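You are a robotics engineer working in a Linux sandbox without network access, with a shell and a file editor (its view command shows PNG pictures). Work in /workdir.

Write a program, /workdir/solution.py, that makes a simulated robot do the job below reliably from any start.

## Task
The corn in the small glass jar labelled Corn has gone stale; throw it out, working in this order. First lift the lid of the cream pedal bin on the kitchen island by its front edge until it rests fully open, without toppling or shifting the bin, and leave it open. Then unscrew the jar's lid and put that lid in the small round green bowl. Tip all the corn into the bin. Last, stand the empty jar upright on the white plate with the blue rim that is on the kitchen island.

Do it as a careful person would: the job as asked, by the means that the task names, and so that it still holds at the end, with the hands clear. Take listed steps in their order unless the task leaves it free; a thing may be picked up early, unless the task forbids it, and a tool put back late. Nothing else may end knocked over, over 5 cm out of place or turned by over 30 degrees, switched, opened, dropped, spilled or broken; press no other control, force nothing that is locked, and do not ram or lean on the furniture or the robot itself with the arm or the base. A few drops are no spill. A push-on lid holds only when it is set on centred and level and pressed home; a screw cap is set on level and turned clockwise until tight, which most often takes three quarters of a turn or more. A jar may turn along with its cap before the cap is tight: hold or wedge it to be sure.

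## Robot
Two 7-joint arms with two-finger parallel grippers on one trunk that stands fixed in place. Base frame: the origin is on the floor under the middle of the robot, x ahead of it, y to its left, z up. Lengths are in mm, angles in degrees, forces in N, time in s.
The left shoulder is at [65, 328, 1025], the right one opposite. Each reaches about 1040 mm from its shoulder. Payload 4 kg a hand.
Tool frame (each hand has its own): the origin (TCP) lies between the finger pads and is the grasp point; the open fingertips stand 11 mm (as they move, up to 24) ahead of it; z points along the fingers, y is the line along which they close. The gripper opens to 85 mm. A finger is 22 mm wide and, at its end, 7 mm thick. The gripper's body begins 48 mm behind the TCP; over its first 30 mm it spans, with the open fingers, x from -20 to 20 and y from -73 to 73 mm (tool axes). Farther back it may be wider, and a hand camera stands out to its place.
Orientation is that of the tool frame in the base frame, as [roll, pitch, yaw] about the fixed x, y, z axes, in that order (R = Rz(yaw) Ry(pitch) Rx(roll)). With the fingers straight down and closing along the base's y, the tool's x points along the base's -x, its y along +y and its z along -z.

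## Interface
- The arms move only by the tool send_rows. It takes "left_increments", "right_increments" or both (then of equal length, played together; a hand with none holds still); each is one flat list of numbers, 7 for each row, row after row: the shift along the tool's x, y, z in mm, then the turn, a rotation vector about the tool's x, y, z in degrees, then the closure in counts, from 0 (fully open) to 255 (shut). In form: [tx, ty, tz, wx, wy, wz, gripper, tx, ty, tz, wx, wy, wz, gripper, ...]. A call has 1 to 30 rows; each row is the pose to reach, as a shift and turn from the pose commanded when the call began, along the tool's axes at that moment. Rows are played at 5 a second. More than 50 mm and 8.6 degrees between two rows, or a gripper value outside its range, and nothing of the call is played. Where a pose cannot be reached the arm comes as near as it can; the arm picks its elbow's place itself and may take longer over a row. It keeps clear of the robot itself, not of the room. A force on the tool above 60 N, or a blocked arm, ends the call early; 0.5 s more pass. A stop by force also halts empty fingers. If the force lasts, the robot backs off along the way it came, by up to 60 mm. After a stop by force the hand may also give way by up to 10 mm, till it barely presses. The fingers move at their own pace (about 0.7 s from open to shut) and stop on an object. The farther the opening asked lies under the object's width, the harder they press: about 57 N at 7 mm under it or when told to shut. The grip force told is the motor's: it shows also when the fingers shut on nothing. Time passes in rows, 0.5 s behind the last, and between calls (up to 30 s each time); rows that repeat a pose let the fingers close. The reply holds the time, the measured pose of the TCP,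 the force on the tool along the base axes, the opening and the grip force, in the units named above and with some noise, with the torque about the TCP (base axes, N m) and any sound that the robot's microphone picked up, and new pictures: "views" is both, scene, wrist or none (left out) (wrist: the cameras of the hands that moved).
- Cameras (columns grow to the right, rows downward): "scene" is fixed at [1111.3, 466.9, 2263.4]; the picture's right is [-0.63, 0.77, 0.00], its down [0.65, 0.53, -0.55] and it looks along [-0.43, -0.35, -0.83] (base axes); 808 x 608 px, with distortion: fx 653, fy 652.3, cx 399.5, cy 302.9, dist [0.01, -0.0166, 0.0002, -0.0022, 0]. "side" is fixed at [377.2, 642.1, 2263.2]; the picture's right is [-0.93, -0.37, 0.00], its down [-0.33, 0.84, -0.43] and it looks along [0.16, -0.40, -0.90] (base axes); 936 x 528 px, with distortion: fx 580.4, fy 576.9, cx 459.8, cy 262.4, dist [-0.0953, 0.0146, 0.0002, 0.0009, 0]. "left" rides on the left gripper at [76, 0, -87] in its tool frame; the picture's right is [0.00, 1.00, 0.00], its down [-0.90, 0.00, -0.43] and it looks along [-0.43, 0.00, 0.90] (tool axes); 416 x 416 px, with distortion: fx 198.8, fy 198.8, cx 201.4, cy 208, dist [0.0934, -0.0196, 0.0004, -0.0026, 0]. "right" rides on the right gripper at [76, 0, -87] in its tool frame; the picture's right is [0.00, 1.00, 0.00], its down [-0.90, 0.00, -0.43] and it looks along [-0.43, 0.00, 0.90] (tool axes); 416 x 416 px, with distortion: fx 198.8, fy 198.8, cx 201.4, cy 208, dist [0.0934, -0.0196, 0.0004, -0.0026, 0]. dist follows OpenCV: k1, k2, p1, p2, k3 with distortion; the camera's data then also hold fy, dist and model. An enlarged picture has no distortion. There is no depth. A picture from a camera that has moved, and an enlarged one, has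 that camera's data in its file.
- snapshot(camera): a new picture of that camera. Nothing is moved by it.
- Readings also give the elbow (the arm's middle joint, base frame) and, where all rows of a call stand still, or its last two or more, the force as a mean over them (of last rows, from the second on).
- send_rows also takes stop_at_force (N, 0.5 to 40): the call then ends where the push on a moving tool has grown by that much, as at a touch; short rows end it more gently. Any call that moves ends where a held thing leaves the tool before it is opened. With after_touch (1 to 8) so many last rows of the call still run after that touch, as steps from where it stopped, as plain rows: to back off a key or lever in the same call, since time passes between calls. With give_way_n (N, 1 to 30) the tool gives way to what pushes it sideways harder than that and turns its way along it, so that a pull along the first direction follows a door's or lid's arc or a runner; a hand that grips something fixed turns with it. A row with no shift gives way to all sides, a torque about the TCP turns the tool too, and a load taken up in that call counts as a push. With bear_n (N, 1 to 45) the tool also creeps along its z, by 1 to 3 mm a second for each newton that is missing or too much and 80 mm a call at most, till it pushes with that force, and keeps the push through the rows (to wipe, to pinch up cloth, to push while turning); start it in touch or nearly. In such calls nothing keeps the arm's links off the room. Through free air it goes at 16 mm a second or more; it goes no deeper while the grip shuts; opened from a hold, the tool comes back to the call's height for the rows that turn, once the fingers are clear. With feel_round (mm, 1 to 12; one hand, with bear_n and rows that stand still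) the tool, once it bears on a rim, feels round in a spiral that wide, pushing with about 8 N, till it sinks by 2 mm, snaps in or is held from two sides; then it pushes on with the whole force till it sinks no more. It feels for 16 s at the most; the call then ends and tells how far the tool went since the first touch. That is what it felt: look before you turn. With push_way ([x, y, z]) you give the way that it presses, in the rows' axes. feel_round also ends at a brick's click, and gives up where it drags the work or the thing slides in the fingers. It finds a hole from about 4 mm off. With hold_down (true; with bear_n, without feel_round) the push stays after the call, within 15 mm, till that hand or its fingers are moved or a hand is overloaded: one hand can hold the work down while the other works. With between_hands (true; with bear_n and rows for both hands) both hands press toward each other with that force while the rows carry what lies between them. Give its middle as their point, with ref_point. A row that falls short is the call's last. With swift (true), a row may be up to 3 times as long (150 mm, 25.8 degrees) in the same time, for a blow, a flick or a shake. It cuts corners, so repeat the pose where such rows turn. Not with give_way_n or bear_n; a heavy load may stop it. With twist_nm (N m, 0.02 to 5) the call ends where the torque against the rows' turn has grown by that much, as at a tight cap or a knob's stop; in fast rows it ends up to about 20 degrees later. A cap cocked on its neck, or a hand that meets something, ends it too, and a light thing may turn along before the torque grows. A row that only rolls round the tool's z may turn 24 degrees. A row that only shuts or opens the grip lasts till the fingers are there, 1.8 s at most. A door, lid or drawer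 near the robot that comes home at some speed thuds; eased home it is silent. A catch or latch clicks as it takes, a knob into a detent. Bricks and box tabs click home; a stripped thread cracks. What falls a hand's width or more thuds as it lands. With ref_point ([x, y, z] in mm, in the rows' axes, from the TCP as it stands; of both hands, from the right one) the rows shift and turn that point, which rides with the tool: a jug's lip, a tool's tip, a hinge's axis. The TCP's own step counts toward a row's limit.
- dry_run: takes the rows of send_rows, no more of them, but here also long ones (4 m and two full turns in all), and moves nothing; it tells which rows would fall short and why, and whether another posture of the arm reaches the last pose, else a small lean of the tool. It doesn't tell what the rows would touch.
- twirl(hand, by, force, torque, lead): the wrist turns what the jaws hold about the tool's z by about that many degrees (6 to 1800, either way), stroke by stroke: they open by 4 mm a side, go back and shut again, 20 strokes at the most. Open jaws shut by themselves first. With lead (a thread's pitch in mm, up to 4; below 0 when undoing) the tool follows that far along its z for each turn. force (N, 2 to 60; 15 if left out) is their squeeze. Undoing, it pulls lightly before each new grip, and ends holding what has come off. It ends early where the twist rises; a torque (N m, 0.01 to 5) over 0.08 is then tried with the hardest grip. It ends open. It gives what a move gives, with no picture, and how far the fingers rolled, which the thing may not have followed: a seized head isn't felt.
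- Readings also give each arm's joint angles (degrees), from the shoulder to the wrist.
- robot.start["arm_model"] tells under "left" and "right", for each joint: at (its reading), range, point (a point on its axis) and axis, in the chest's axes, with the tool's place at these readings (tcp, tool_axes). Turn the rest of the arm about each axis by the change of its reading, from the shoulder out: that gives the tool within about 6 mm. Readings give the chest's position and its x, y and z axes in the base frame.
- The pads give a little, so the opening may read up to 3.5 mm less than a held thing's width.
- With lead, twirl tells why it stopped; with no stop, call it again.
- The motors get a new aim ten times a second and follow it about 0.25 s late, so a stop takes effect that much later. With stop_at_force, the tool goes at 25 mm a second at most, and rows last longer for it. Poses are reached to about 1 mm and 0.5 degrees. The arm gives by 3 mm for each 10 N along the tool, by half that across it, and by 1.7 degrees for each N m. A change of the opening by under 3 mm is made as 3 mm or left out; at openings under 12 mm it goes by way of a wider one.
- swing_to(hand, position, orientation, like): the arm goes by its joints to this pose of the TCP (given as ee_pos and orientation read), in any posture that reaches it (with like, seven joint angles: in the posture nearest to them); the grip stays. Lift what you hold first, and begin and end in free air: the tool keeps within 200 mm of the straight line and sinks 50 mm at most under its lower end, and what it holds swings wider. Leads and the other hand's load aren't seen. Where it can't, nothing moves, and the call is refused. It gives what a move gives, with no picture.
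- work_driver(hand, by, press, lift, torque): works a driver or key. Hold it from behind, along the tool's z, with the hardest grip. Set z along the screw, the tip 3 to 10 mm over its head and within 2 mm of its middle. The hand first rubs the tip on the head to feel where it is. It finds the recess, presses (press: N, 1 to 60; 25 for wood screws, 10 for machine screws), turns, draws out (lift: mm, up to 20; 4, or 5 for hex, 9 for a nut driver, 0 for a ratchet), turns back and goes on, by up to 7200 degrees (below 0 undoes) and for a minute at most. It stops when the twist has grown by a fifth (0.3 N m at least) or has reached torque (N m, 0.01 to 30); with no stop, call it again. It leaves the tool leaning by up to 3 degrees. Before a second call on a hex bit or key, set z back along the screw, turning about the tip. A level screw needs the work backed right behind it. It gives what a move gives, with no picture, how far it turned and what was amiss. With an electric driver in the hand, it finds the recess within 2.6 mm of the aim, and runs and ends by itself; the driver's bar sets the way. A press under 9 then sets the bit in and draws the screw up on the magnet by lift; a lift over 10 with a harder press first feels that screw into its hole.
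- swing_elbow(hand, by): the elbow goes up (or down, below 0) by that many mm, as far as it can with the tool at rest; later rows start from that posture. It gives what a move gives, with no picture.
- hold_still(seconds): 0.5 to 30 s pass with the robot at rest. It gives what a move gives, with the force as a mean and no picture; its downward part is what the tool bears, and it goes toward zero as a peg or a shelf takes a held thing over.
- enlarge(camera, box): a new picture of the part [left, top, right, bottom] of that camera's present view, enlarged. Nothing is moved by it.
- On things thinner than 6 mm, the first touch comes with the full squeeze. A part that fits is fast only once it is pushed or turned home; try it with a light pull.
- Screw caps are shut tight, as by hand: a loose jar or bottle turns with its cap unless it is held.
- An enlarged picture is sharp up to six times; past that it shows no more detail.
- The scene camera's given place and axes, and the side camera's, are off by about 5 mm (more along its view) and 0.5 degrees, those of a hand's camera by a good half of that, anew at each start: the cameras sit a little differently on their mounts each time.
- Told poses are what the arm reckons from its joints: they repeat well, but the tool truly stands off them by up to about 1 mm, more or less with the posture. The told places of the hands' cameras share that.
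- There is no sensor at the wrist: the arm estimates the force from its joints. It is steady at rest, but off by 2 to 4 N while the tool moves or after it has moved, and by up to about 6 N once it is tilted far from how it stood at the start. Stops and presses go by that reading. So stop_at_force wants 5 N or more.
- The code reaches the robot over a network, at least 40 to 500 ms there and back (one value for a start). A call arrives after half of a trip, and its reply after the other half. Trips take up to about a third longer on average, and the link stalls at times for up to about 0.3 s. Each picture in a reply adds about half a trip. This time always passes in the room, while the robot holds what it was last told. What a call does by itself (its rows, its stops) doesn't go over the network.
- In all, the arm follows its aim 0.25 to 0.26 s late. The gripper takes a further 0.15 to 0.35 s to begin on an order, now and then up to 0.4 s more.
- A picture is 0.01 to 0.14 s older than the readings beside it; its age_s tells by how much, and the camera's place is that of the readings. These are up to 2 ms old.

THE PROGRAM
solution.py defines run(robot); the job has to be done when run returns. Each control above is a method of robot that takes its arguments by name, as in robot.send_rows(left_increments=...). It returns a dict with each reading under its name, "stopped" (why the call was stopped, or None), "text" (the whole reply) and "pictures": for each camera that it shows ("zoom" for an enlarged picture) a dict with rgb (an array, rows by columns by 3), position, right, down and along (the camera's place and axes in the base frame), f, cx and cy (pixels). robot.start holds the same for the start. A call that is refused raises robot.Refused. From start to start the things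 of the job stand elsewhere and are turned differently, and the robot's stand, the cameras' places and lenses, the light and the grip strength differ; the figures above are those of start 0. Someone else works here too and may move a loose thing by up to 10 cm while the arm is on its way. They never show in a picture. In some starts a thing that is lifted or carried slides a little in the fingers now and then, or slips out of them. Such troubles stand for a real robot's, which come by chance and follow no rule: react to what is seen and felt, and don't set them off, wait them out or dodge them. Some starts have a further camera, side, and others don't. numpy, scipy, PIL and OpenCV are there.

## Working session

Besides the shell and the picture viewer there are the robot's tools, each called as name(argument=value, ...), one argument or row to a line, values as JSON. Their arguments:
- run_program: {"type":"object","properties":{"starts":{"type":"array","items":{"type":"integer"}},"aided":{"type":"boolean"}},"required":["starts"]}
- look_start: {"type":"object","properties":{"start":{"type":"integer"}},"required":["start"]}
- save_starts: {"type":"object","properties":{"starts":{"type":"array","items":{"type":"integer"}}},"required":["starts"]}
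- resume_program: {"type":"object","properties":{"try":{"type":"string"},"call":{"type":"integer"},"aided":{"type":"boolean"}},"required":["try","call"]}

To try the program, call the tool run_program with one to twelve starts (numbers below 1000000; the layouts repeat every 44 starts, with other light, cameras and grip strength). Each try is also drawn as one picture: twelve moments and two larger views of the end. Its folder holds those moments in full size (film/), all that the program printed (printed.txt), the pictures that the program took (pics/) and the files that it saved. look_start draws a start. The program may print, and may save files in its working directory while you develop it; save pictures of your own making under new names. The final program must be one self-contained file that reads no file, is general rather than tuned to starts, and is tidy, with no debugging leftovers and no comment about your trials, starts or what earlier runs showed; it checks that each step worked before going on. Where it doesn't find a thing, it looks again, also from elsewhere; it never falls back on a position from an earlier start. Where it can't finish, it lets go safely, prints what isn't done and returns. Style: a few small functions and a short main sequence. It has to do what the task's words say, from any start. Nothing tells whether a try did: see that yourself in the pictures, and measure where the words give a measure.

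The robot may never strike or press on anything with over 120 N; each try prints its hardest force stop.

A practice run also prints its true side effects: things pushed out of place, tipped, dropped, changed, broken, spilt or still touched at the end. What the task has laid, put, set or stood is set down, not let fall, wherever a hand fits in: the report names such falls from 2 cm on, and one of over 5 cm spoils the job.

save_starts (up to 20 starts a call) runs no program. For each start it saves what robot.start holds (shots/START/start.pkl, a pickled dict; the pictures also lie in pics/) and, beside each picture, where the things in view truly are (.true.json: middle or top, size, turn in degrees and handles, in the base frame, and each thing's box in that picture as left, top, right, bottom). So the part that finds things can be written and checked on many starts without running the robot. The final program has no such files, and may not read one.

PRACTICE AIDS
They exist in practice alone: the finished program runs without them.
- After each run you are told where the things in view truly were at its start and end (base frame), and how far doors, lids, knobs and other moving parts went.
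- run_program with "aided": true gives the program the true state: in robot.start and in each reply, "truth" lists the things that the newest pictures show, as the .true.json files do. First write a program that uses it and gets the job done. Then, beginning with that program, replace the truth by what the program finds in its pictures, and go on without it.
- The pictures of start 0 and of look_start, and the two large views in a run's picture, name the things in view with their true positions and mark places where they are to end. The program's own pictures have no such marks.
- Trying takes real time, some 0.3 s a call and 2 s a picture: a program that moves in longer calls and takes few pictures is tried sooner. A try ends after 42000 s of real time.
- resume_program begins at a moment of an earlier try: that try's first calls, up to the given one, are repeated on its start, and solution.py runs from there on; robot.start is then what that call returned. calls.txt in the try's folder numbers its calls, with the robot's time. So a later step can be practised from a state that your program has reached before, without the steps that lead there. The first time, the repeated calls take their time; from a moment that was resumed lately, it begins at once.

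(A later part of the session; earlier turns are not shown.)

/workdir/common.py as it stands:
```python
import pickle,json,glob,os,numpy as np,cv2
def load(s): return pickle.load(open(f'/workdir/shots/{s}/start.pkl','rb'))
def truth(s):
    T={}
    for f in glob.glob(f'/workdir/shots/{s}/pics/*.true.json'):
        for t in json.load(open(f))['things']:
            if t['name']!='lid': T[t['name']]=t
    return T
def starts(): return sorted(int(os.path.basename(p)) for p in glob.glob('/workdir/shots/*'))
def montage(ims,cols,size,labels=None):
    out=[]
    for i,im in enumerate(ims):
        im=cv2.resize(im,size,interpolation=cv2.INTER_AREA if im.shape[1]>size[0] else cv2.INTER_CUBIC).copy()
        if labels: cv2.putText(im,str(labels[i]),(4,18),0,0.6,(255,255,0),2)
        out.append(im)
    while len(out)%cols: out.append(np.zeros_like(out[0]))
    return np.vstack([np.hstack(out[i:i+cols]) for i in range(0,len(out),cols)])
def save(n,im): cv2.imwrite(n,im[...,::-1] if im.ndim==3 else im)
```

View /workdir/v/m.png

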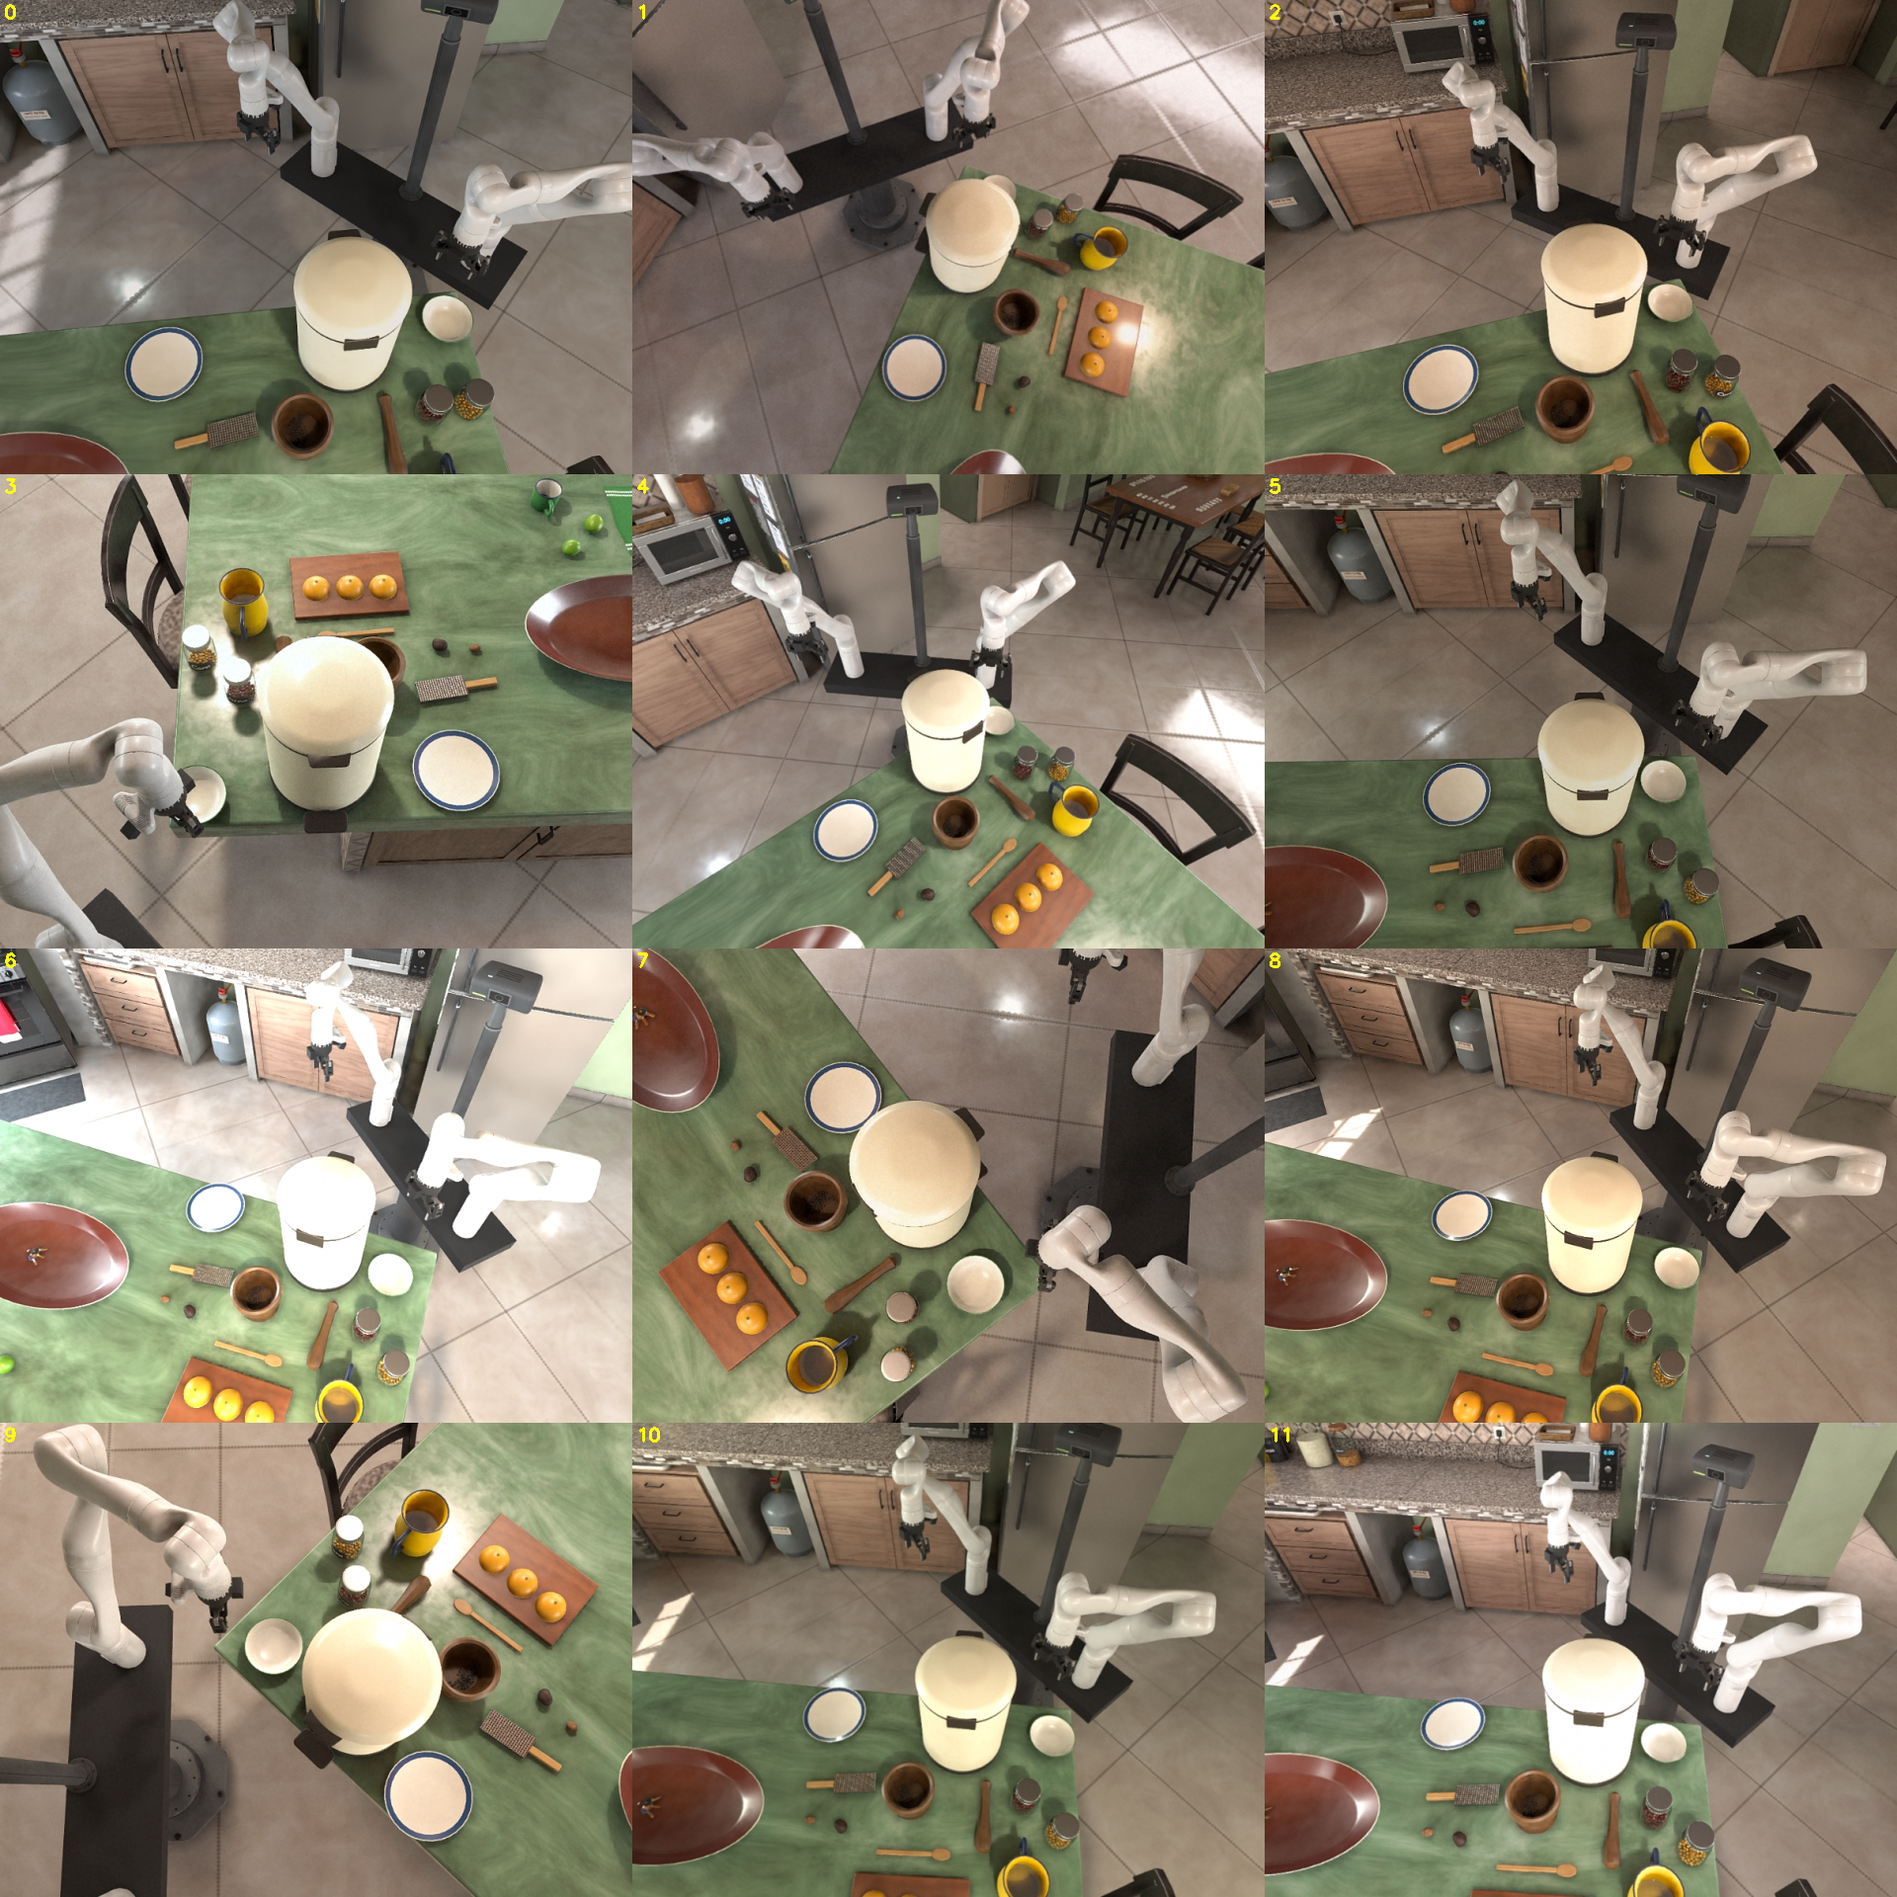

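```bash
cd /workdir; python3 -c "
from common import *
S=list(range(0,12))
save('v/m.png',montage([load(s)['pictures']['side']['rgb'] for s in S],3,(640,400),S))
for s in starts():
    d=load(s)['pictures']
    print(s,[(k,v['rgb'].shape[:2],round(v['f']),v.get('model'),np.round(v['position']).astype(int).tolist()) for k,v in d.items() if k in('scene','side')], round(d['left']['f']),d['left']['rgb'].shape,d['left']['dist'])
"
```

```text
0 [('scene', (608, 808), 653, 'radial', [1111, 467, 2263]), ('side', (528, 936), 580, 'radial', [377, 642, 2263])] 199 (416, 416, 3) [ 0.0934 -0.0196  0.0004 -0.0026  0.    ]
1 [('scene', (608, 808), 540, 'radial', [1057, -62, 2338]), ('side', (528, 936), 445, 'radial', [894, 775, 2093])] 199 (416, 416, 3) [ 0.0934 -0.0196  0.0004 -0.0026  0.    ]
2 [('scene', (608, 808), 561, 'radial', [1256, 506, 2096]), ('side', (528, 936), 478, 'radial', [431, 827, 2096])] 199 (416, 416, 3) [ 0.0934 -0.0196  0.0004 -0.0026  0.    ]
3 [('scene', (608, 808), 822, 'radial', [280, -106, 2341]), ('side', (528, 936), 459, 'radial', [1414, 596, 1866])] 199 (416, 416, 3) [ 0.0934 -0.0196  0.0004 -0.0026  0.    ]
4 [('scene', (608, 808), 486, 'radial', [1350, 302, 2121]), ('side', (528, 936), 483, 'radial', [377, 789, 2120])] 199 (416, 416, 3) [ 0.0934 -0.0196  0.0004 -0.0026  0.    ]
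5 [('scene', (608, 808), 569, 'radial', [1043, 529, 2229]), ('side', (528, 936), 531, 'radial', [888, -510, 2229])] 199 (416, 416, 3) [ 0.0934 -0.0196  0.0004 -0.0026  0.    ]
6 [('scene', (608, 808), 519, 'radial', [942, 785, 2144]), ('side', (528, 936), 617, 'radial', [-70, 435, 2144])] 199 (416, 416, 3) [ 0.0934 -0.0196  0.0004 -0.0026  0.    ]
7 [('scene', (608, 808), 713, 'radial', [564, 505, 2324]), ('side', (528, 936), 577, 'radial', [1162, 948, 2318])] 199 (416, 416, 3) [ 0.0934 -0.0196  0.0004 -0.0026  0.    ]
8 [('scene', (608, 808), 524, 'radial', [1023, 745, 2136]), ('side', (528, 936), 509, 'radial', [163, 659, 2136])] 199 (416, 416, 3) [ 0.0934 -0.0196  0.0004 -0.0026  0.    ]
9 [('scene', (608, 808), 769, 'radial', [561, -56, 2345]), ('side', (528, 936), 447, 'radial', [929, 582, 2143])] 199 (416, 416, 3) [ 0.0934 -0.0196  0.0004 -0.0026  0.    ]
10 [('scene', (608, 808), 538, 'radial', [1050, 692, 2163]), ('side', (528, 936), 439, 'radial', [485, 972, 2012])] 199 (416, 416, 3) [ 0.0934 -0.0196  0.0004 -0.0026  0.    ]
11 [('scene', (608, 808), 524, 'radial', [1152, 749, 2050]), ('side', (528, 936), 597, 'radial', [482, 1170, 2276])] 199 (416, 416, 3) [ 0.0934 -0.0196  0.0004 -0.0026  0.    ]
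12 [('scene', (608, 808), 513, 'radial', [917, 695, 2119]), ('side', (528, 936), 529, 'radial', [848, -597, 2123])] 199 (416, 416, 3) [ 0.0934 -0.0196  0.0004 -0.0026  0.    ]
13 [('scene', (608, 808), 577, 'radial', [964, 613, 2194]), ('side', (528, 936), 411, 'radial', [1343, -84, 2194])] 199 (416, 416, 3) [ 0.0934 -0.0196  0.0004 -0.0026  0.    ]
14 [('scene', (608, 808), 545, 'radial', [982, -7, 2332]), ('side', (528, 936), 455, 'radial', [852, 711, 2077])] 199 (416, 416, 3) [ 0.0934 -0.0196  0.0004 -0.0026  0.    ]
15 [('scene', (608, 808), 506, 'radial', [1068, 785, 1977]), ('side', (528, 936), 566, 'radial', [1724, 259, 2080])] 199 (416, 416, 3) [ 0.0934 -0.0196  0.0004 -0.0026  0.    ]
16 [('scene', (608, 808), 548, 'radial', [1053, 50, 2320]), ('side', (528, 936), 631, 'radial', [349, -678, 2169])] 199 (416, 416, 3) [ 0.0934 -0.0196  0.0004 -0.0026  0.    ]
17 [('scene', (608, 808), 822, 'radial', [542, -334, 2329]), ('side', (528, 936), 449, 'radial', [1103, 697, 2006])] 199 (416, 416, 3) [ 0.0934 -0.0196  0.0004 -0.0026  0.    ]
18 [('scene', (608, 808), 544, 'radial', [1102, 444, 2222]), ('side', (528, 936), 522, 'radial', [462, 712, 2222])] 199 (416, 416, 3) [ 0.0934 -0.0196  0.0004 -0.0026  0.    ]
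19 [('scene', (608, 808), 628, 'radial', [795, 392, 2329]), ('side', (528, 936), 551, 'radial', [1656, 328, 2262])] 199 (416, 416, 3) [ 0.0934 -0.0196  0.0004 -0.0026  0.    ]
20 [('scene', (608, 808), 588, 'radial', [1199, 506, 2147]), ('side', (528, 936), 513, 'radial', [444, 699, 2199])] 199 (416, 416, 3) [ 0.0934 -0.0196  0.0004 -0.0026  0.    ]
21 [('scene', (608, 808), 527, 'radial', [1124, 631, 2074]), ('side', (528, 936), 548, 'radial', [1635, 127, 2318])] 199 (416, 416, 3) [ 0.0934 -0.0196  0.0004 -0.0026  0.    ]
22 [('scene', (608, 808), 822, 'radial', [259, -308, 2321]), ('side', (528, 936), 468, 'radial', [1326, 122, 2144])] 199 (416, 416, 3) [ 0.0934 -0.0196  0.0004 -0.0026  0.    ]
23 [('scene', (608, 808), 613, 'radial', [910, 657, 2143]), ('side', (528, 936), 530, 'radial', [52, 474, 2143])] 199 (416, 416, 3) [ 0.0934 -0.0196  0.0004 -0.0026  0.    ]
24 [('scene', (608, 808), 620, 'radial', [926, 261, 2305]), ('side', (528, 936), 438, 'radial', [1424, 455, 1825])] 199 (416, 416, 3) [ 0.0934 -0.0196  0.0004 -0.0026  0.    ]
25 [('scene', (608, 808), 474, 'radial', [1384, -21, 2182]), ('side', (528, 936), 479, 'radial', [908, 622, 2182])] 199 (416, 416, 3) [ 0.0934 -0.0196  0.0004 -0.0026  0.    ]
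26 [('scene', (608, 808), 561, 'radial', [1283, 214, 2198]), ('side', (528, 936), 618, 'radial', [1020, 953, 2284])] 199 (416, 416, 3) [ 0.0934 -0.0196  0.0004 -0.0026  0.    ]
27 [('scene', (608, 808), 574, 'radial', [832, 683, 2100]), ('side', (528, 936), 405, 'radial', [1404, -281, 2117])] 199 (416, 416, 3) [ 0.0934 -0.0196  0.0004 -0.0026  0.    ]
28 [('scene', (608, 808), 748, 'radial', [362, 272, 2316]), ('side', (528, 936), 491, 'radial', [1081, 440, 2170])] 199 (416, 416, 3) [ 0.0934 -0.0196  0.0004 -0.0026  0.    ]
29 [('scene', (608, 808), 652, 'radial', [222, 601, 2187]), ('side', (528, 936), 427, 'radial', [1294, 216, 2187])] 199 (416, 416, 3) [ 0.0934 -0.0196  0.0004 -0.0026  0.    ]
30 [('scene', (608, 808), 619, 'radial', [469, 682, 2211]), ('side', (528, 936), 500, 'radial', [1141, 438, 2211])] 199 (416, 416, 3) [ 0.0934 -0.0196  0.0004 -0.0026  0.    ]
31 [('scene', (608, 808), 553, 'radial', [1270, 507, 2040]), ('side', (528, 936), 585, 'radial', [822, 1064, 2332])] 199 (416, 416, 3) [ 0.0934 -0.0196  0.0004 -0.0026  0.    ]
32 [('scene', (608, 808), 822, 'radial', [468, -311, 2318]), ('side', (528, 936), 455, 'radial', [1181, 381, 2176])] 199 (416, 416, 3) [ 0.0934 -0.0196  0.0004 -0.0026  0.    ]
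33 [('scene', (608, 808), 539, 'radial', [1138, 622, 2134]), ('side', (528, 936), 518, 'radial', [335, 689, 2162])] 199 (416, 416, 3) [ 0.0934 -0.0196  0.0004 -0.0026  0.    ]
34 [('scene', (608, 808), 484, 'radial', [1549, 90, 1917]), ('side', (528, 936), 470, 'radial', [1170, 683, 1917])] 199 (416, 416, 3) [ 0.0934 -0.0196  0.0004 -0.0026  0.    ]
35 [('scene', (608, 808), 531, 'radial', [803, 685, 2183]), ('side', (528, 936), 530, 'radial', [-81, 354, 2117])] 199 (416, 416, 3) [ 0.0934 -0.0196  0.0004 -0.0026  0.    ]
36 [('scene', (608, 808), 580, 'radial', [973, 239, 2308]), ('side', (528, 936), 482, 'radial', [636, 728, 2182])] 199 (416, 416, 3) [ 0.0934 -0.0196  0.0004 -0.0026  0.    ]
37 [('scene', (608, 808), 822, 'radial', [406, -216, 2322]), ('side', (528, 936), 445, 'radial', [1129, 695, 2050])] 199 (416, 416, 3) [ 0.0934 -0.0196  0.0004 -0.0026  0.    ]
38 [('scene', (608, 808), 539, 'radial', [995, 637, 2195]), ('side', (528, 936), 521, 'radial', [959, -456, 2195])] 199 (416, 416, 3) [ 0.0934 -0.0196  0.0004 -0.0026  0.    ]
39 [('scene', (608, 808), 560, 'radial', [911, 618, 2132]), ('side', (528, 936), 495, 'radial', [941, -746, 2132])] 199 (416, 416, 3) [ 0.0934 -0.0196  0.0004 -0.0026  0.    ]
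40 [('scene', (608, 808), 579, 'radial', [1192, 543, 2168]), ('side', (528, 936), 614, 'radial', [-3, 404, 2168])] 199 (416, 416, 3) [ 0.0934 -0.0196  0.0004 -0.0026  0.    ]
41 [('scene', (608, 808), 464, 'radial', [1552, 31, 1903]), ('side', (528, 936), 426, 'radial', [1003, 911, 1903])] 199 (416, 416, 3) [ 0.0934 -0.0196  0.0004 -0.0026  0.    ]
42 [('scene', (608, 808), 822, 'radial', [277, 167, 2338]), ('side', (528, 936), 447, 'radial', [1282, 464, 2012])] 199 (416, 416, 3) [ 0.0934 -0.0196  0.0004 -0.0026  0.    ]
43 [('scene', (608, 808), 508, 'radial', [1340, 343, 2118]), ('side', (528, 936), 487, 'radial', [336, 734, 2118])] 199 (416, 416, 3) [ 0.0934 -0.0196  0.0004 -0.0026  0.    ]
44 [('scene', (608, 808), 642, 'radial', [1007, 538, 2275]), ('side', (528, 936), 577, 'radial', [271, 573, 2275])] 199 (416, 416, 3) [ 0.0934 -0.0196  0.0004 -0.0026  0.    ]
45 [('scene', (608, 808), 488, 'radial', [933, 907, 1919]), ('side', (528, 936), 448, 'radial', [1468, 450, 1916])] 199 (416, 416, 3) [ 0.0934 -0.0196  0.0004 -0.0026  0.    ]
46 [('scene', (608, 808), 480, 'radial', [1356, 230, 2120]), ('side', (528, 936), 472, 'radial', [725, 813, 2120])] 199 (416, 416, 3) [ 0.0934 -0.0196  0.0004 -0.0026  0.    ]
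47 [('scene', (608, 808), 822, 'radial', [496, -301, 2324]), ('side', (528, 936), 424, 'radial', [853, 940, 1993])] 199 (416, 416, 3) [ 0.0934 -0.0196  0.0004 -0.0026  0.    ]
88 [('scene', (608, 808), 717, 'radial', [464, 651, 2275]), ('side', (528, 936), 494, 'radial', [1153, 390, 2275])] 199 (416, 416, 3) [ 0.0934 -0.0196  0.0004 -0.0026  0.    ]
89 [('scene', (608, 808), 567, 'radial', [1202, 410, 2192]), ('side', (528, 936), 602, 'radial', [519, -626, 2192])] 199 (416, 416, 3) [ 0.0934 -0.0196  0.0004 -0.0026  0.    ]
```

View /workdir/v/m.png

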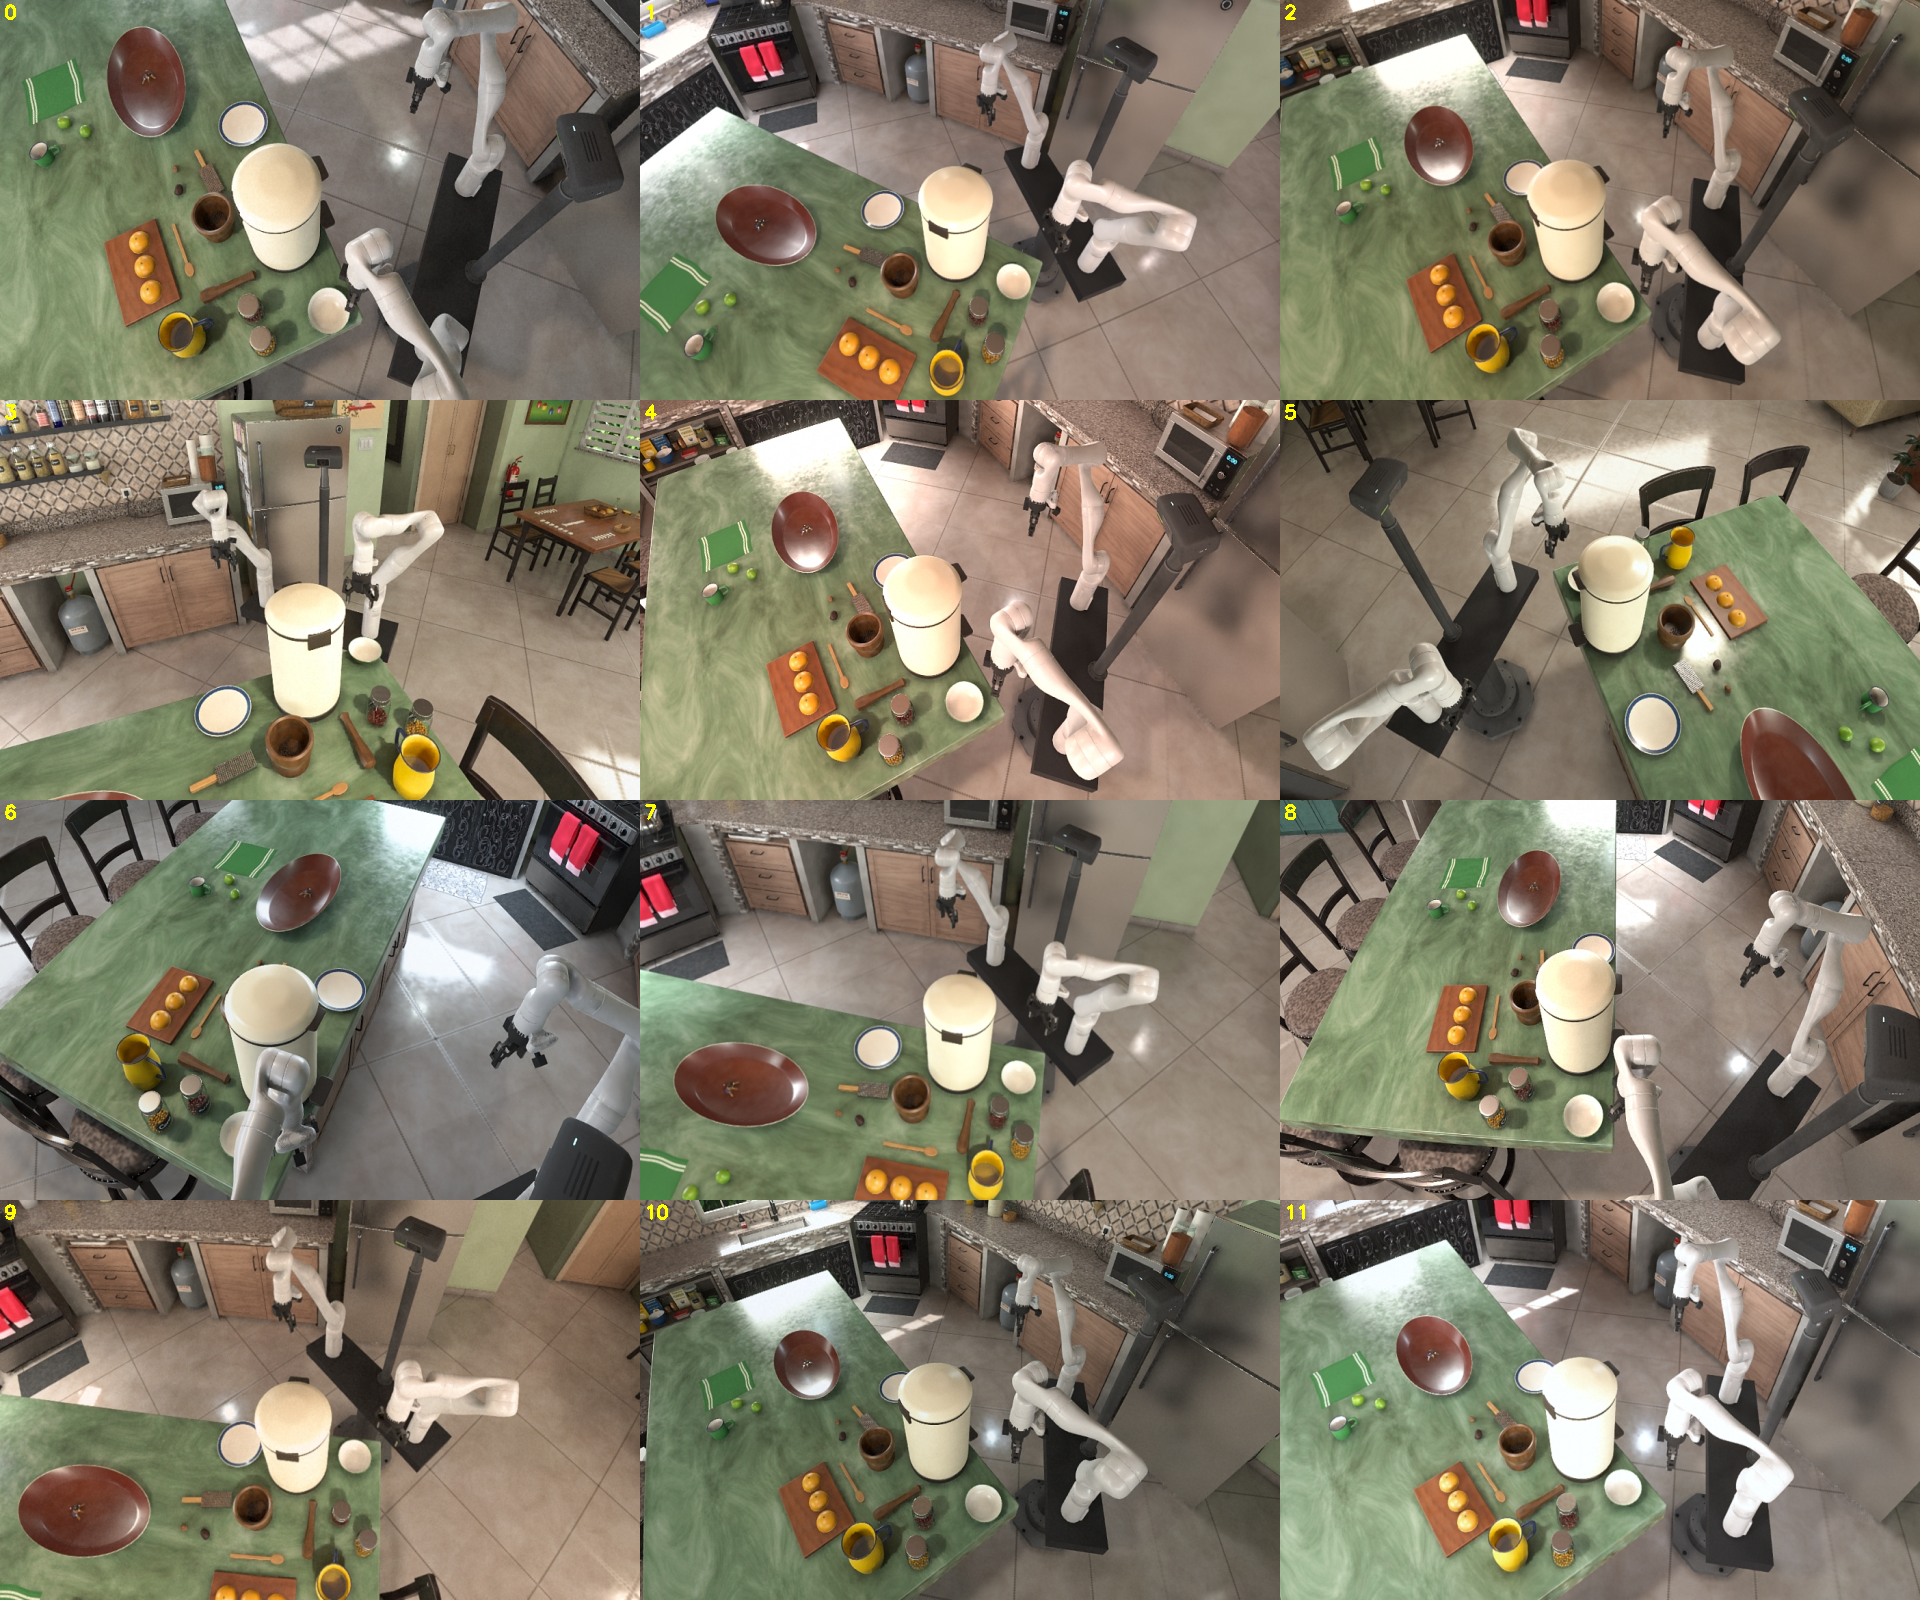

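```bash
cd /workdir; cat > lib_motion.py <<'E'
import numpy as np, cv2, pickle
from scipy.spatial.transform import Rotation as Rot

UP = np.array([0., 0., 1.])
def unit(v):
    v = np.asarray(v, float); return v / np.linalg.norm(v)
def heading(deg):
    return np.array([np.cos(np.radians(deg)), np.sin(np.radians(deg)), 0.])
def turn(axis, deg):
    return Rot.from_rotvec(unit(axis) * np.radians(deg)).as_matrix()
def tool(head, pitch, roll=0.):
    """fingers toward head, pitched down by pitch; roll 0 = camera on the upper side"""
    z = heading(head) * np.cos(np.radians(pitch)) - UP * np.sin(np.radians(pitch))
    y = heading(head - 90)
    return np.column_stack([np.cross(y, z), y, z]) @ turn(UP, roll)

class Rig:
    def __init__(s, robot):
        s.robot = robot; s.last = robot.start; s.grip = {'left': 0, 'right': 0}; s.n = 0
    def call(s, name, **k):
        r = getattr(s.robot, name)(**k)
        if 'left_ee_pos' in r: s.last = r
        return r
    def pose(s, h):
        return np.array(s.last[h + '_ee_pos']), Rot.from_euler('xyz', s.last[h + '_orientation'], degrees=True).as_matrix()
    def rows(s, h, poses, grips=None):
        p0, R0 = s.pose(h); out = []
        for i, (p, R) in enumerate(poses):
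            out += list(R0.T @ (p - p0)) + list(Rot.from_matrix(R0.T @ R).as_rotvec(degrees=True)) + [s.grip[h] if grips is None else grips[i]]
        return [float(v) for v in out]
    def path(s, h, keys, step=40., astep=7.):
        p0, R0 = s.pose(h); out = []
        for p, R in keys:
            p = np.asarray(p, float)
            w = Rot.from_matrix(R0.T @ R).as_rotvec()
            n = max(1, int(np.ceil(max(np.linalg.norm(p - p0) / step, np.degrees(np.linalg.norm(w)) / astep))))
            out += [(p0 + (p - p0) * k / n, R0 @ Rot.from_rotvec(w * k / n).as_matrix()) for k in range(1, n + 1)]
            p0, R0 = p, R
        return out
    def move(s, h, keys, step=40., astep=7., **k):
        poses = s.path(h, keys, step, astep)
        n = int(np.ceil(len(poses) / 30)); m = int(np.ceil(len(poses) / n))
        for i in range(0, len(poses), m):
            r = s.call('send_rows', **{h + '_increments': s.rows(h, poses[i:i + m])}, **k)
            if r['stopped']: break
        return r
    def setgrip(s, h, g):
        s.grip[h] = g
        return s.call('send_rows', **{h + '_increments': [0, 0, 0, 0, 0, 0, g]})
    def swing(s, h, p, R, like=None):
        k = {} if like is None else {'like': [float(v) for v in like]}
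        return s.call('swing_to', hand=h, position=[float(v) for v in p], orientation=[float(v) for v in Rot.from_matrix(R).as_euler('xyz', degrees=True)], **k)
    def show(s, h, tag=''):
        r = s.last
        print(tag, 't', r['clock'], r[h + '_ee_pos'], r[h + '_orientation'], 'F', r[h + '_ft_force'], 'T', r[h + '_wrist_torque'], 'op', r[h + '_opening'], r[h + '_grasp_force'], 'q', r[h + '_joint angles'], 'el', r[h + '_elbow'], r['stopped'] or '')

def extra(r):
    return [l for l in r['text'].split('\n') if not l.startswith(('left_', 'right_', 'chest', 'clock'))]
def tget(r):
    T = r['truth']
    T = T['things'] if isinstance(T, dict) else T
    return {t['name']: t for t in T}
E
cat > kin.py <<'E'
import numpy as np
from scipy.spatial.transform import Rotation as Rot
from scipy.optimize import least_squares
from common import load
from lib_motion import *
M=load(0)['arm_model']; CH=np.array([0,0,1024.9])
def fk(h,q):
    m=M[h]; R=np.eye(3); t=np.zeros(3); pts=[]
    for a,p,q0,qi in zip(m['axis'],m['point'],m['at'],q):
        p=np.array(p); pts.append(R@p+t+CH)
        Ri=turn(a,qi-q0); t=t+R@(p-Ri@p); R=R@Ri
    return R@np.array(m['tcp'])+t+CH, R@np.array(m['tool_axes']).T, np.array(pts)
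def ik(h,p,R,q0,w=0.02,elbow=None):
    lo,hi=np.array(M[h]['range']).T
    def f(q):
        a,b,pts=fk(h,q)
        e=np.r_[a-p,Rot.from_matrix(b@R.T).as_rotvec()*300,w*(q-q0)]
        if elbow is not None: e=np.r_[e,0.02*(pts[3]-elbow)]
        return e
    r=least_squares(f,np.clip(q0,lo+.1,hi-.1),bounds=(lo,hi))
    return r.x,np.linalg.norm(r.fun[:6])
if __name__=='__main__':
    np.set_printoptions(precision=0,suppress=True)
    for h in ('left','right'):
        print(fk(h,M[h]['at'])[0])
        y=335 if h=='left' else -335
        for name,p,R in [('fwd cam up',[550,y,1200],tool(0,0)),('fwd cam down',[550,y,1200],tool(0,0,180)),('down cam out',[400,y,1200],tool(0,90))]:
            best=[]
            for q7 in(-120,0,120):
                q0=np.array(M[h]['at']);q0[6]=q7
                q,e=ik(h,np.array(p,float),R,q0); print(h,name,q,round(e,1),fk(h,q)[2][3])
E
python3 kin.py
```

```text
[ 373.  335. 1129.]
left fwd cam up [ 114.  -56.   60.  145.  139.   84. -103.] 0.0 [ 210.  641. 1265.]
left fwd cam up [131. -75.  45. 145. 137. 106. -79.] 0.0 [ 333.  629. 1139.]
left fwd cam up [ 93. -26.  73. 145. -23. -58.  40.] 0.5 [  79.  511. 1404.]
left fwd cam down [  81.  -15.   72.  145.  -12.  -53. -158.] 0.3 [  54.  436. 1432.]
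left fwd cam down [106. -44.  66. 145. 144.  72.  63.] 0.0 [ 148.  606. 1331.]
left fwd cam down [122. -66.  53. 145. 137.  95.  89.] 0.0 [ 271.  648. 1202.]
left down cam out [123. -37.  65.  75.  38. 117. -45.] 0.0 [ 205.  534. 1363.]
left down cam out [113. -22.  82.  75.  23. 107. -25.] 0.0 [ 130.  467. 1417.]
left down cam out [ 68.  14.  91.  75. -14. 104.  20.] 0.0 [ 111.  238. 1433.]
[ 373. -336. 1129.]
right fwd cam up [117. -60.  58. 145. 138.  88. -98.] 0.0 [ 233. -646. 1242.]
right fwd cam up [136. -78.  41. 145. 138. 111. -74.] 0.0 [ 358. -613. 1114.]
right fwd cam up [ 93. -27.  73. 145. -24. -59.  40.] 0.3 [  80. -514. 1403.]
right fwd cam down [  83.  -16.   72.  145.  -13.  -54. -156.] 0.2 [  55. -443. 1430.]
right fwd cam down [109. -48.  65. 145. 142.  76.  68.] 0.0 [ 167. -620. 1311.]
right fwd cam down [126. -69.  50. 145. 137.  99.  93.] 0.0 [ 296. -644. 1177.]
right down cam out [123. -37.  65.  75.  38. 117. -44.] 0.0 [ 205. -534. 1363.]
right down cam out [116. -27.  76.  75.  28. 110. -31.] 0.0 [ 151. -494. 1402.]
right down cam out [ 67.  12.  87.  75. -12. 104.  17.] 0.0 [ 106. -250. 1436.]
```

```bash
cd /workdir; cat > ex1.py <<'E'
def run(robot):
    g = Rig(robot)
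    print(robot.start['truth'] if not isinstance(robot.start['truth'], list) else robot.start['truth'][:2])
    T = tget(robot.start)
    B = np.array(T['pedal bin']['centre']); J = np.array(T['corn storage jar']['centre']); W = np.array(T['enamel bowl']['centre'])
    tab = np.array(T['pedal bin lid']['handles'][0])
    r = robot.enlarge(camera='scene', box=[360, 280, 660, 580]); print({k: v for k, v in r['pictures']['zoom'].items() if k != 'rgb'}, extra(r))
    # right hand looks at the tab
    R = tool(45, 0); p = tab - 60 * heading(45) + [0, 0, -20]
    g.swing('right', p - 60 * heading(45), R, like=[117, -60, 58, 130, 138, 88, -98]); g.show('right', 'swing'); print(extra(g.last))
    r = g.move('right', [(p, R)], views='both'); g.show('right', 'tab')
    robot.enlarge(camera='right', box=[100, 100, 316, 316])
    R = tool(0, 0); p = tab - 60 * heading(0) + [0, -10, -60]
    r = g.move('right', [(p, R)], views='wrist'); g.show('right', 'tab2')
    robot.enlarge(camera='right', box=[100, 60, 316, 276])
    # left hand looks at the jar
    p0, R0 = g.pose('left')
    R = tool(30, 60, 180)
    r = g.move('left', [(p0 + [0, 30, 60], R0), (J + [0, 0, 53] - 120 * R[:, 2], R)], views='both'); g.show('left', 'jar')
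    robot.enlarge(camera='left', box=[100, 100, 316, 316])
    robot.enlarge(camera='side', box=[330, 330, 630, 528])
    r = g.move('left', [(W + [0, 0, 150], tool(0, 90, 180))], views='wrist'); g.show('left', 'bowl')
    print(robot.dry_run(left_increments=[0, 0, -900, 0, 0, 0, 0])['text'])
E
cat lib_motion.py ex1.py > solution.py
```

```text
(no output)
```

run_program(
  starts=[0],
  aided=true,
)

```text
start 0: the program ran to its end; ended at 19 s after 11 calls; force stops 0; side effects: none; picture: runs/004_start0/film.png
truly, at the start (base frame, mm): pedal bin lid middle [664.0, 211.0, 1303.0], turned to -0.0 degrees (shut 0.0, open 94.0); corn storage jar middle [593.0, 549.0, 999.0], turned -41.0 degrees; enamel bowl middle [435.0, 388.0, 961.0], turned 150.0 degrees; pedal bin middle [665.0, 212.0, 1112.0], turned -45.0 degrees; plate middle [997.0, -126.0, 949.0], turned 174.0 degrees; lid middle [593.0, 549.0, 1052.0], turned -41.0 degrees; pedal middle [559.0, 106.0, 979.0], turned to -0.0 degrees (shut 0.0, open 6.0); lid middle [665.0, 481.0, 1052.0], turned -55.0 degrees; red peas storage jar middle [665.0, 481.0, 999.0], turned -55.0 degrees
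truly, at the end (base frame, mm): pedal bin lid middle [664.0, 211.0, 1303.0], turned to -0.0 degrees (shut 0.0, open 94.0); corn storage jar middle [593.0, 549.0, 999.0], turned -41.0 degrees; enamel bowl middle [435.0, 388.0, 961.0], turned 150.0 degrees; pedal bin middle [665.0, 212.0, 1112.0], turned -45.0 degrees; plate middle [997.0, -126.0, 949.0], turned 174.0 degrees; lid middle [593.0, 549.0, 1052.0], turned -41.0 degrees; lid middle [665.0, 481.0, 1052.0], turned -55.0 degrees; red peas storage jar middle [665.0, 481.0, 999.0], turned -55.0 degrees; pedal middle [559.0, 106.0, 979.0], turned to -0.0 degrees (shut 0.0, open 6.0); pestle middle [775.0, 440.0, 961.0], turned -135.0 degrees
truly, parts that move: pedal bin lid turns from 0 (shut) to 94 (open) degrees: -0 at the start, -0 to -0 on the way, -0 at the end; pedal turns from 0 (shut) to 6 (open) degrees: -0 at the start, -0 to -0 on the way, -0 at the end
[{'name': 'pedal bin lid', 'centre': [664.0, 211.0, 1303.0], 'handles': [[568.0, 115.0, 1291.0]], 'moves': 'turns', 'axis': [-0.71, 0.71, 0.0], 'pivot': [753.0, 301.0, 1289.0], 'now': -0.0, 'shut_open': [0.0, 94.0]}, {'name': 'corn storage jar', 'centre': [593.0, 549.0, 999.0], 'size': [76.0, 76.0, 118.0], 'yaw': -41.0, 'tilt': 0, 'foot_top_z': [940.0, 1058.0]}]
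{'position': array([1111.3,  466.9, 2263.4]), 'right': array([-0.6328,  0.7743,  0.    ]), 'down': array([ 0.6459,  0.5278, -0.5516]), 'along': array([-0.4272, -0.3491, -0.8341]), 'f': 1324.6, 'cx': 179.2, 'cy': 46.4, 'age_s': 0.072} ['2.03 times; it has an f, cx and cy of its own']
swing t 12.0 [483.1, 30.1, 1271.2] [-132.6, -90.0, -2.6] F [-1.0, -2.9, 1.5] T [-0.07, -0.03, 0.24] op 85.2 0.0 q [149.9, -53.1, 60.6, 126.8, 135.6, 60.7, -93.0] el [352.9, -489.9, 1281.9] 
[]
tab t 12.9 [525.6, 73.1, 1271.2] [25.5, -90.0, -160.2] F [-0.5, -4.1, 2.8] T [-0.32, 0.06, 0.28] op 85.2 0.2 q [157.3, -55.2, 68.6, 118.4, 140.0, 57.1, -90.5] el [379.1, -453.2, 1270.0] 
tab2 t 14.6 [518.5, 86.1, 1254.4] [52.3, -89.9, 154.5] F [-1.8, -1.5, 2.1] T [-0.03, 0.3, 0.12] op 85.2 0.0 q [175.2, -39.3, 87.9, 117.1, 136.4, 78.6, -109.7] el [321.9, -340.2, 1354.0] 
jar t 17.1 [540.6, 518.6, 1156.0] [180.0, 29.7, -150.0] F [0.2, -0.7, 1.8] T [-0.09, 0.14, -0.06] op 85.2 0.0 q [102.2, -34.9, 77.8, 87.8, 57.5, 79.8, 128.7] el [120.1, 558.0, 1373.1] 
bowl t 19.1 [434.9, 388.2, 1110.0] [-180.0, 0.3, 179.8] F [-0.1, -0.7, 0.2] T [0.05, -0.05, -0.12] op 85.2 0.1 q [115.2, -39.9, 75.7, 86.7, 39.5, 101.4, 146.0] el [182.0, 564.9, 1352.0] 
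left hand would fall short: row 1 (row 1: joint 6, 7 at its end (1 is at the shoulder); short by 743.0 mm and 1.0 degrees; no clear posture reaches the last pose from here)
```

```bash
cd /workdir; ls runs/004_start0 runs/004_start0/pics; cat runs/004_start0/calls.txt; cat > mp.py <<'E'
import sys,glob
from common import *
# usage: mp.py cols size files...
cols=int(sys.argv[1]); sz=int(sys.argv[2]); fs=sys.argv[3:]
ims=[]
for f in fs:
    im=cv2.imread(f)[...,::-1]; h,w=im.shape[:2]; m=max(h,w)
    c=np.zeros((m,m,3),np.uint8); c[:h,:w]=im; ims.append(c)
save('/workdir/v/m.png',montage(ims,cols,(sz,sz),['/'.join(f.split('/')[-3::2])[:-4] for f in fs]))
E
python3 mp.py 3 600 runs/004_start0/pics/*zoom*.png $(ls runs/004_start0/pics/*left.png | tail -1)
```

```text
runs/004_start0:
calls.txt
film
film.png
pics
printed.txt
solution.py

runs/004_start0/pics:
000_left.json
000_left.png
000_right.json
000_right.png
000_scene.json
000_scene.png
000_side.json
000_side.png
001_zoom.json
001_zoom.png
004_right.json
004_right.png
004_scene.json
004_scene.png
005_zoom.json
005_zoom.png
006_right.json
006_right.png
007_zoom.json
007_zoom.png
008_left.json
008_left.png
008_scene.json
008_scene.png
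009_zoom.json
009_zoom.png
010_zoom.json
010_zoom.png
011_left.json
011_left.png
1 0.1 s enlarge
2 12.0 s swing_to
3 12.9 s send_rows
4 13.0 s enlarge
5 14.6 s send_rows
6 14.7 s enlarge
7 17.1 s send_rows
8 17.2 s enlarge
9 17.3 s enlarge
10 19.1 s send_rows
11 19.1 s dry_run
```

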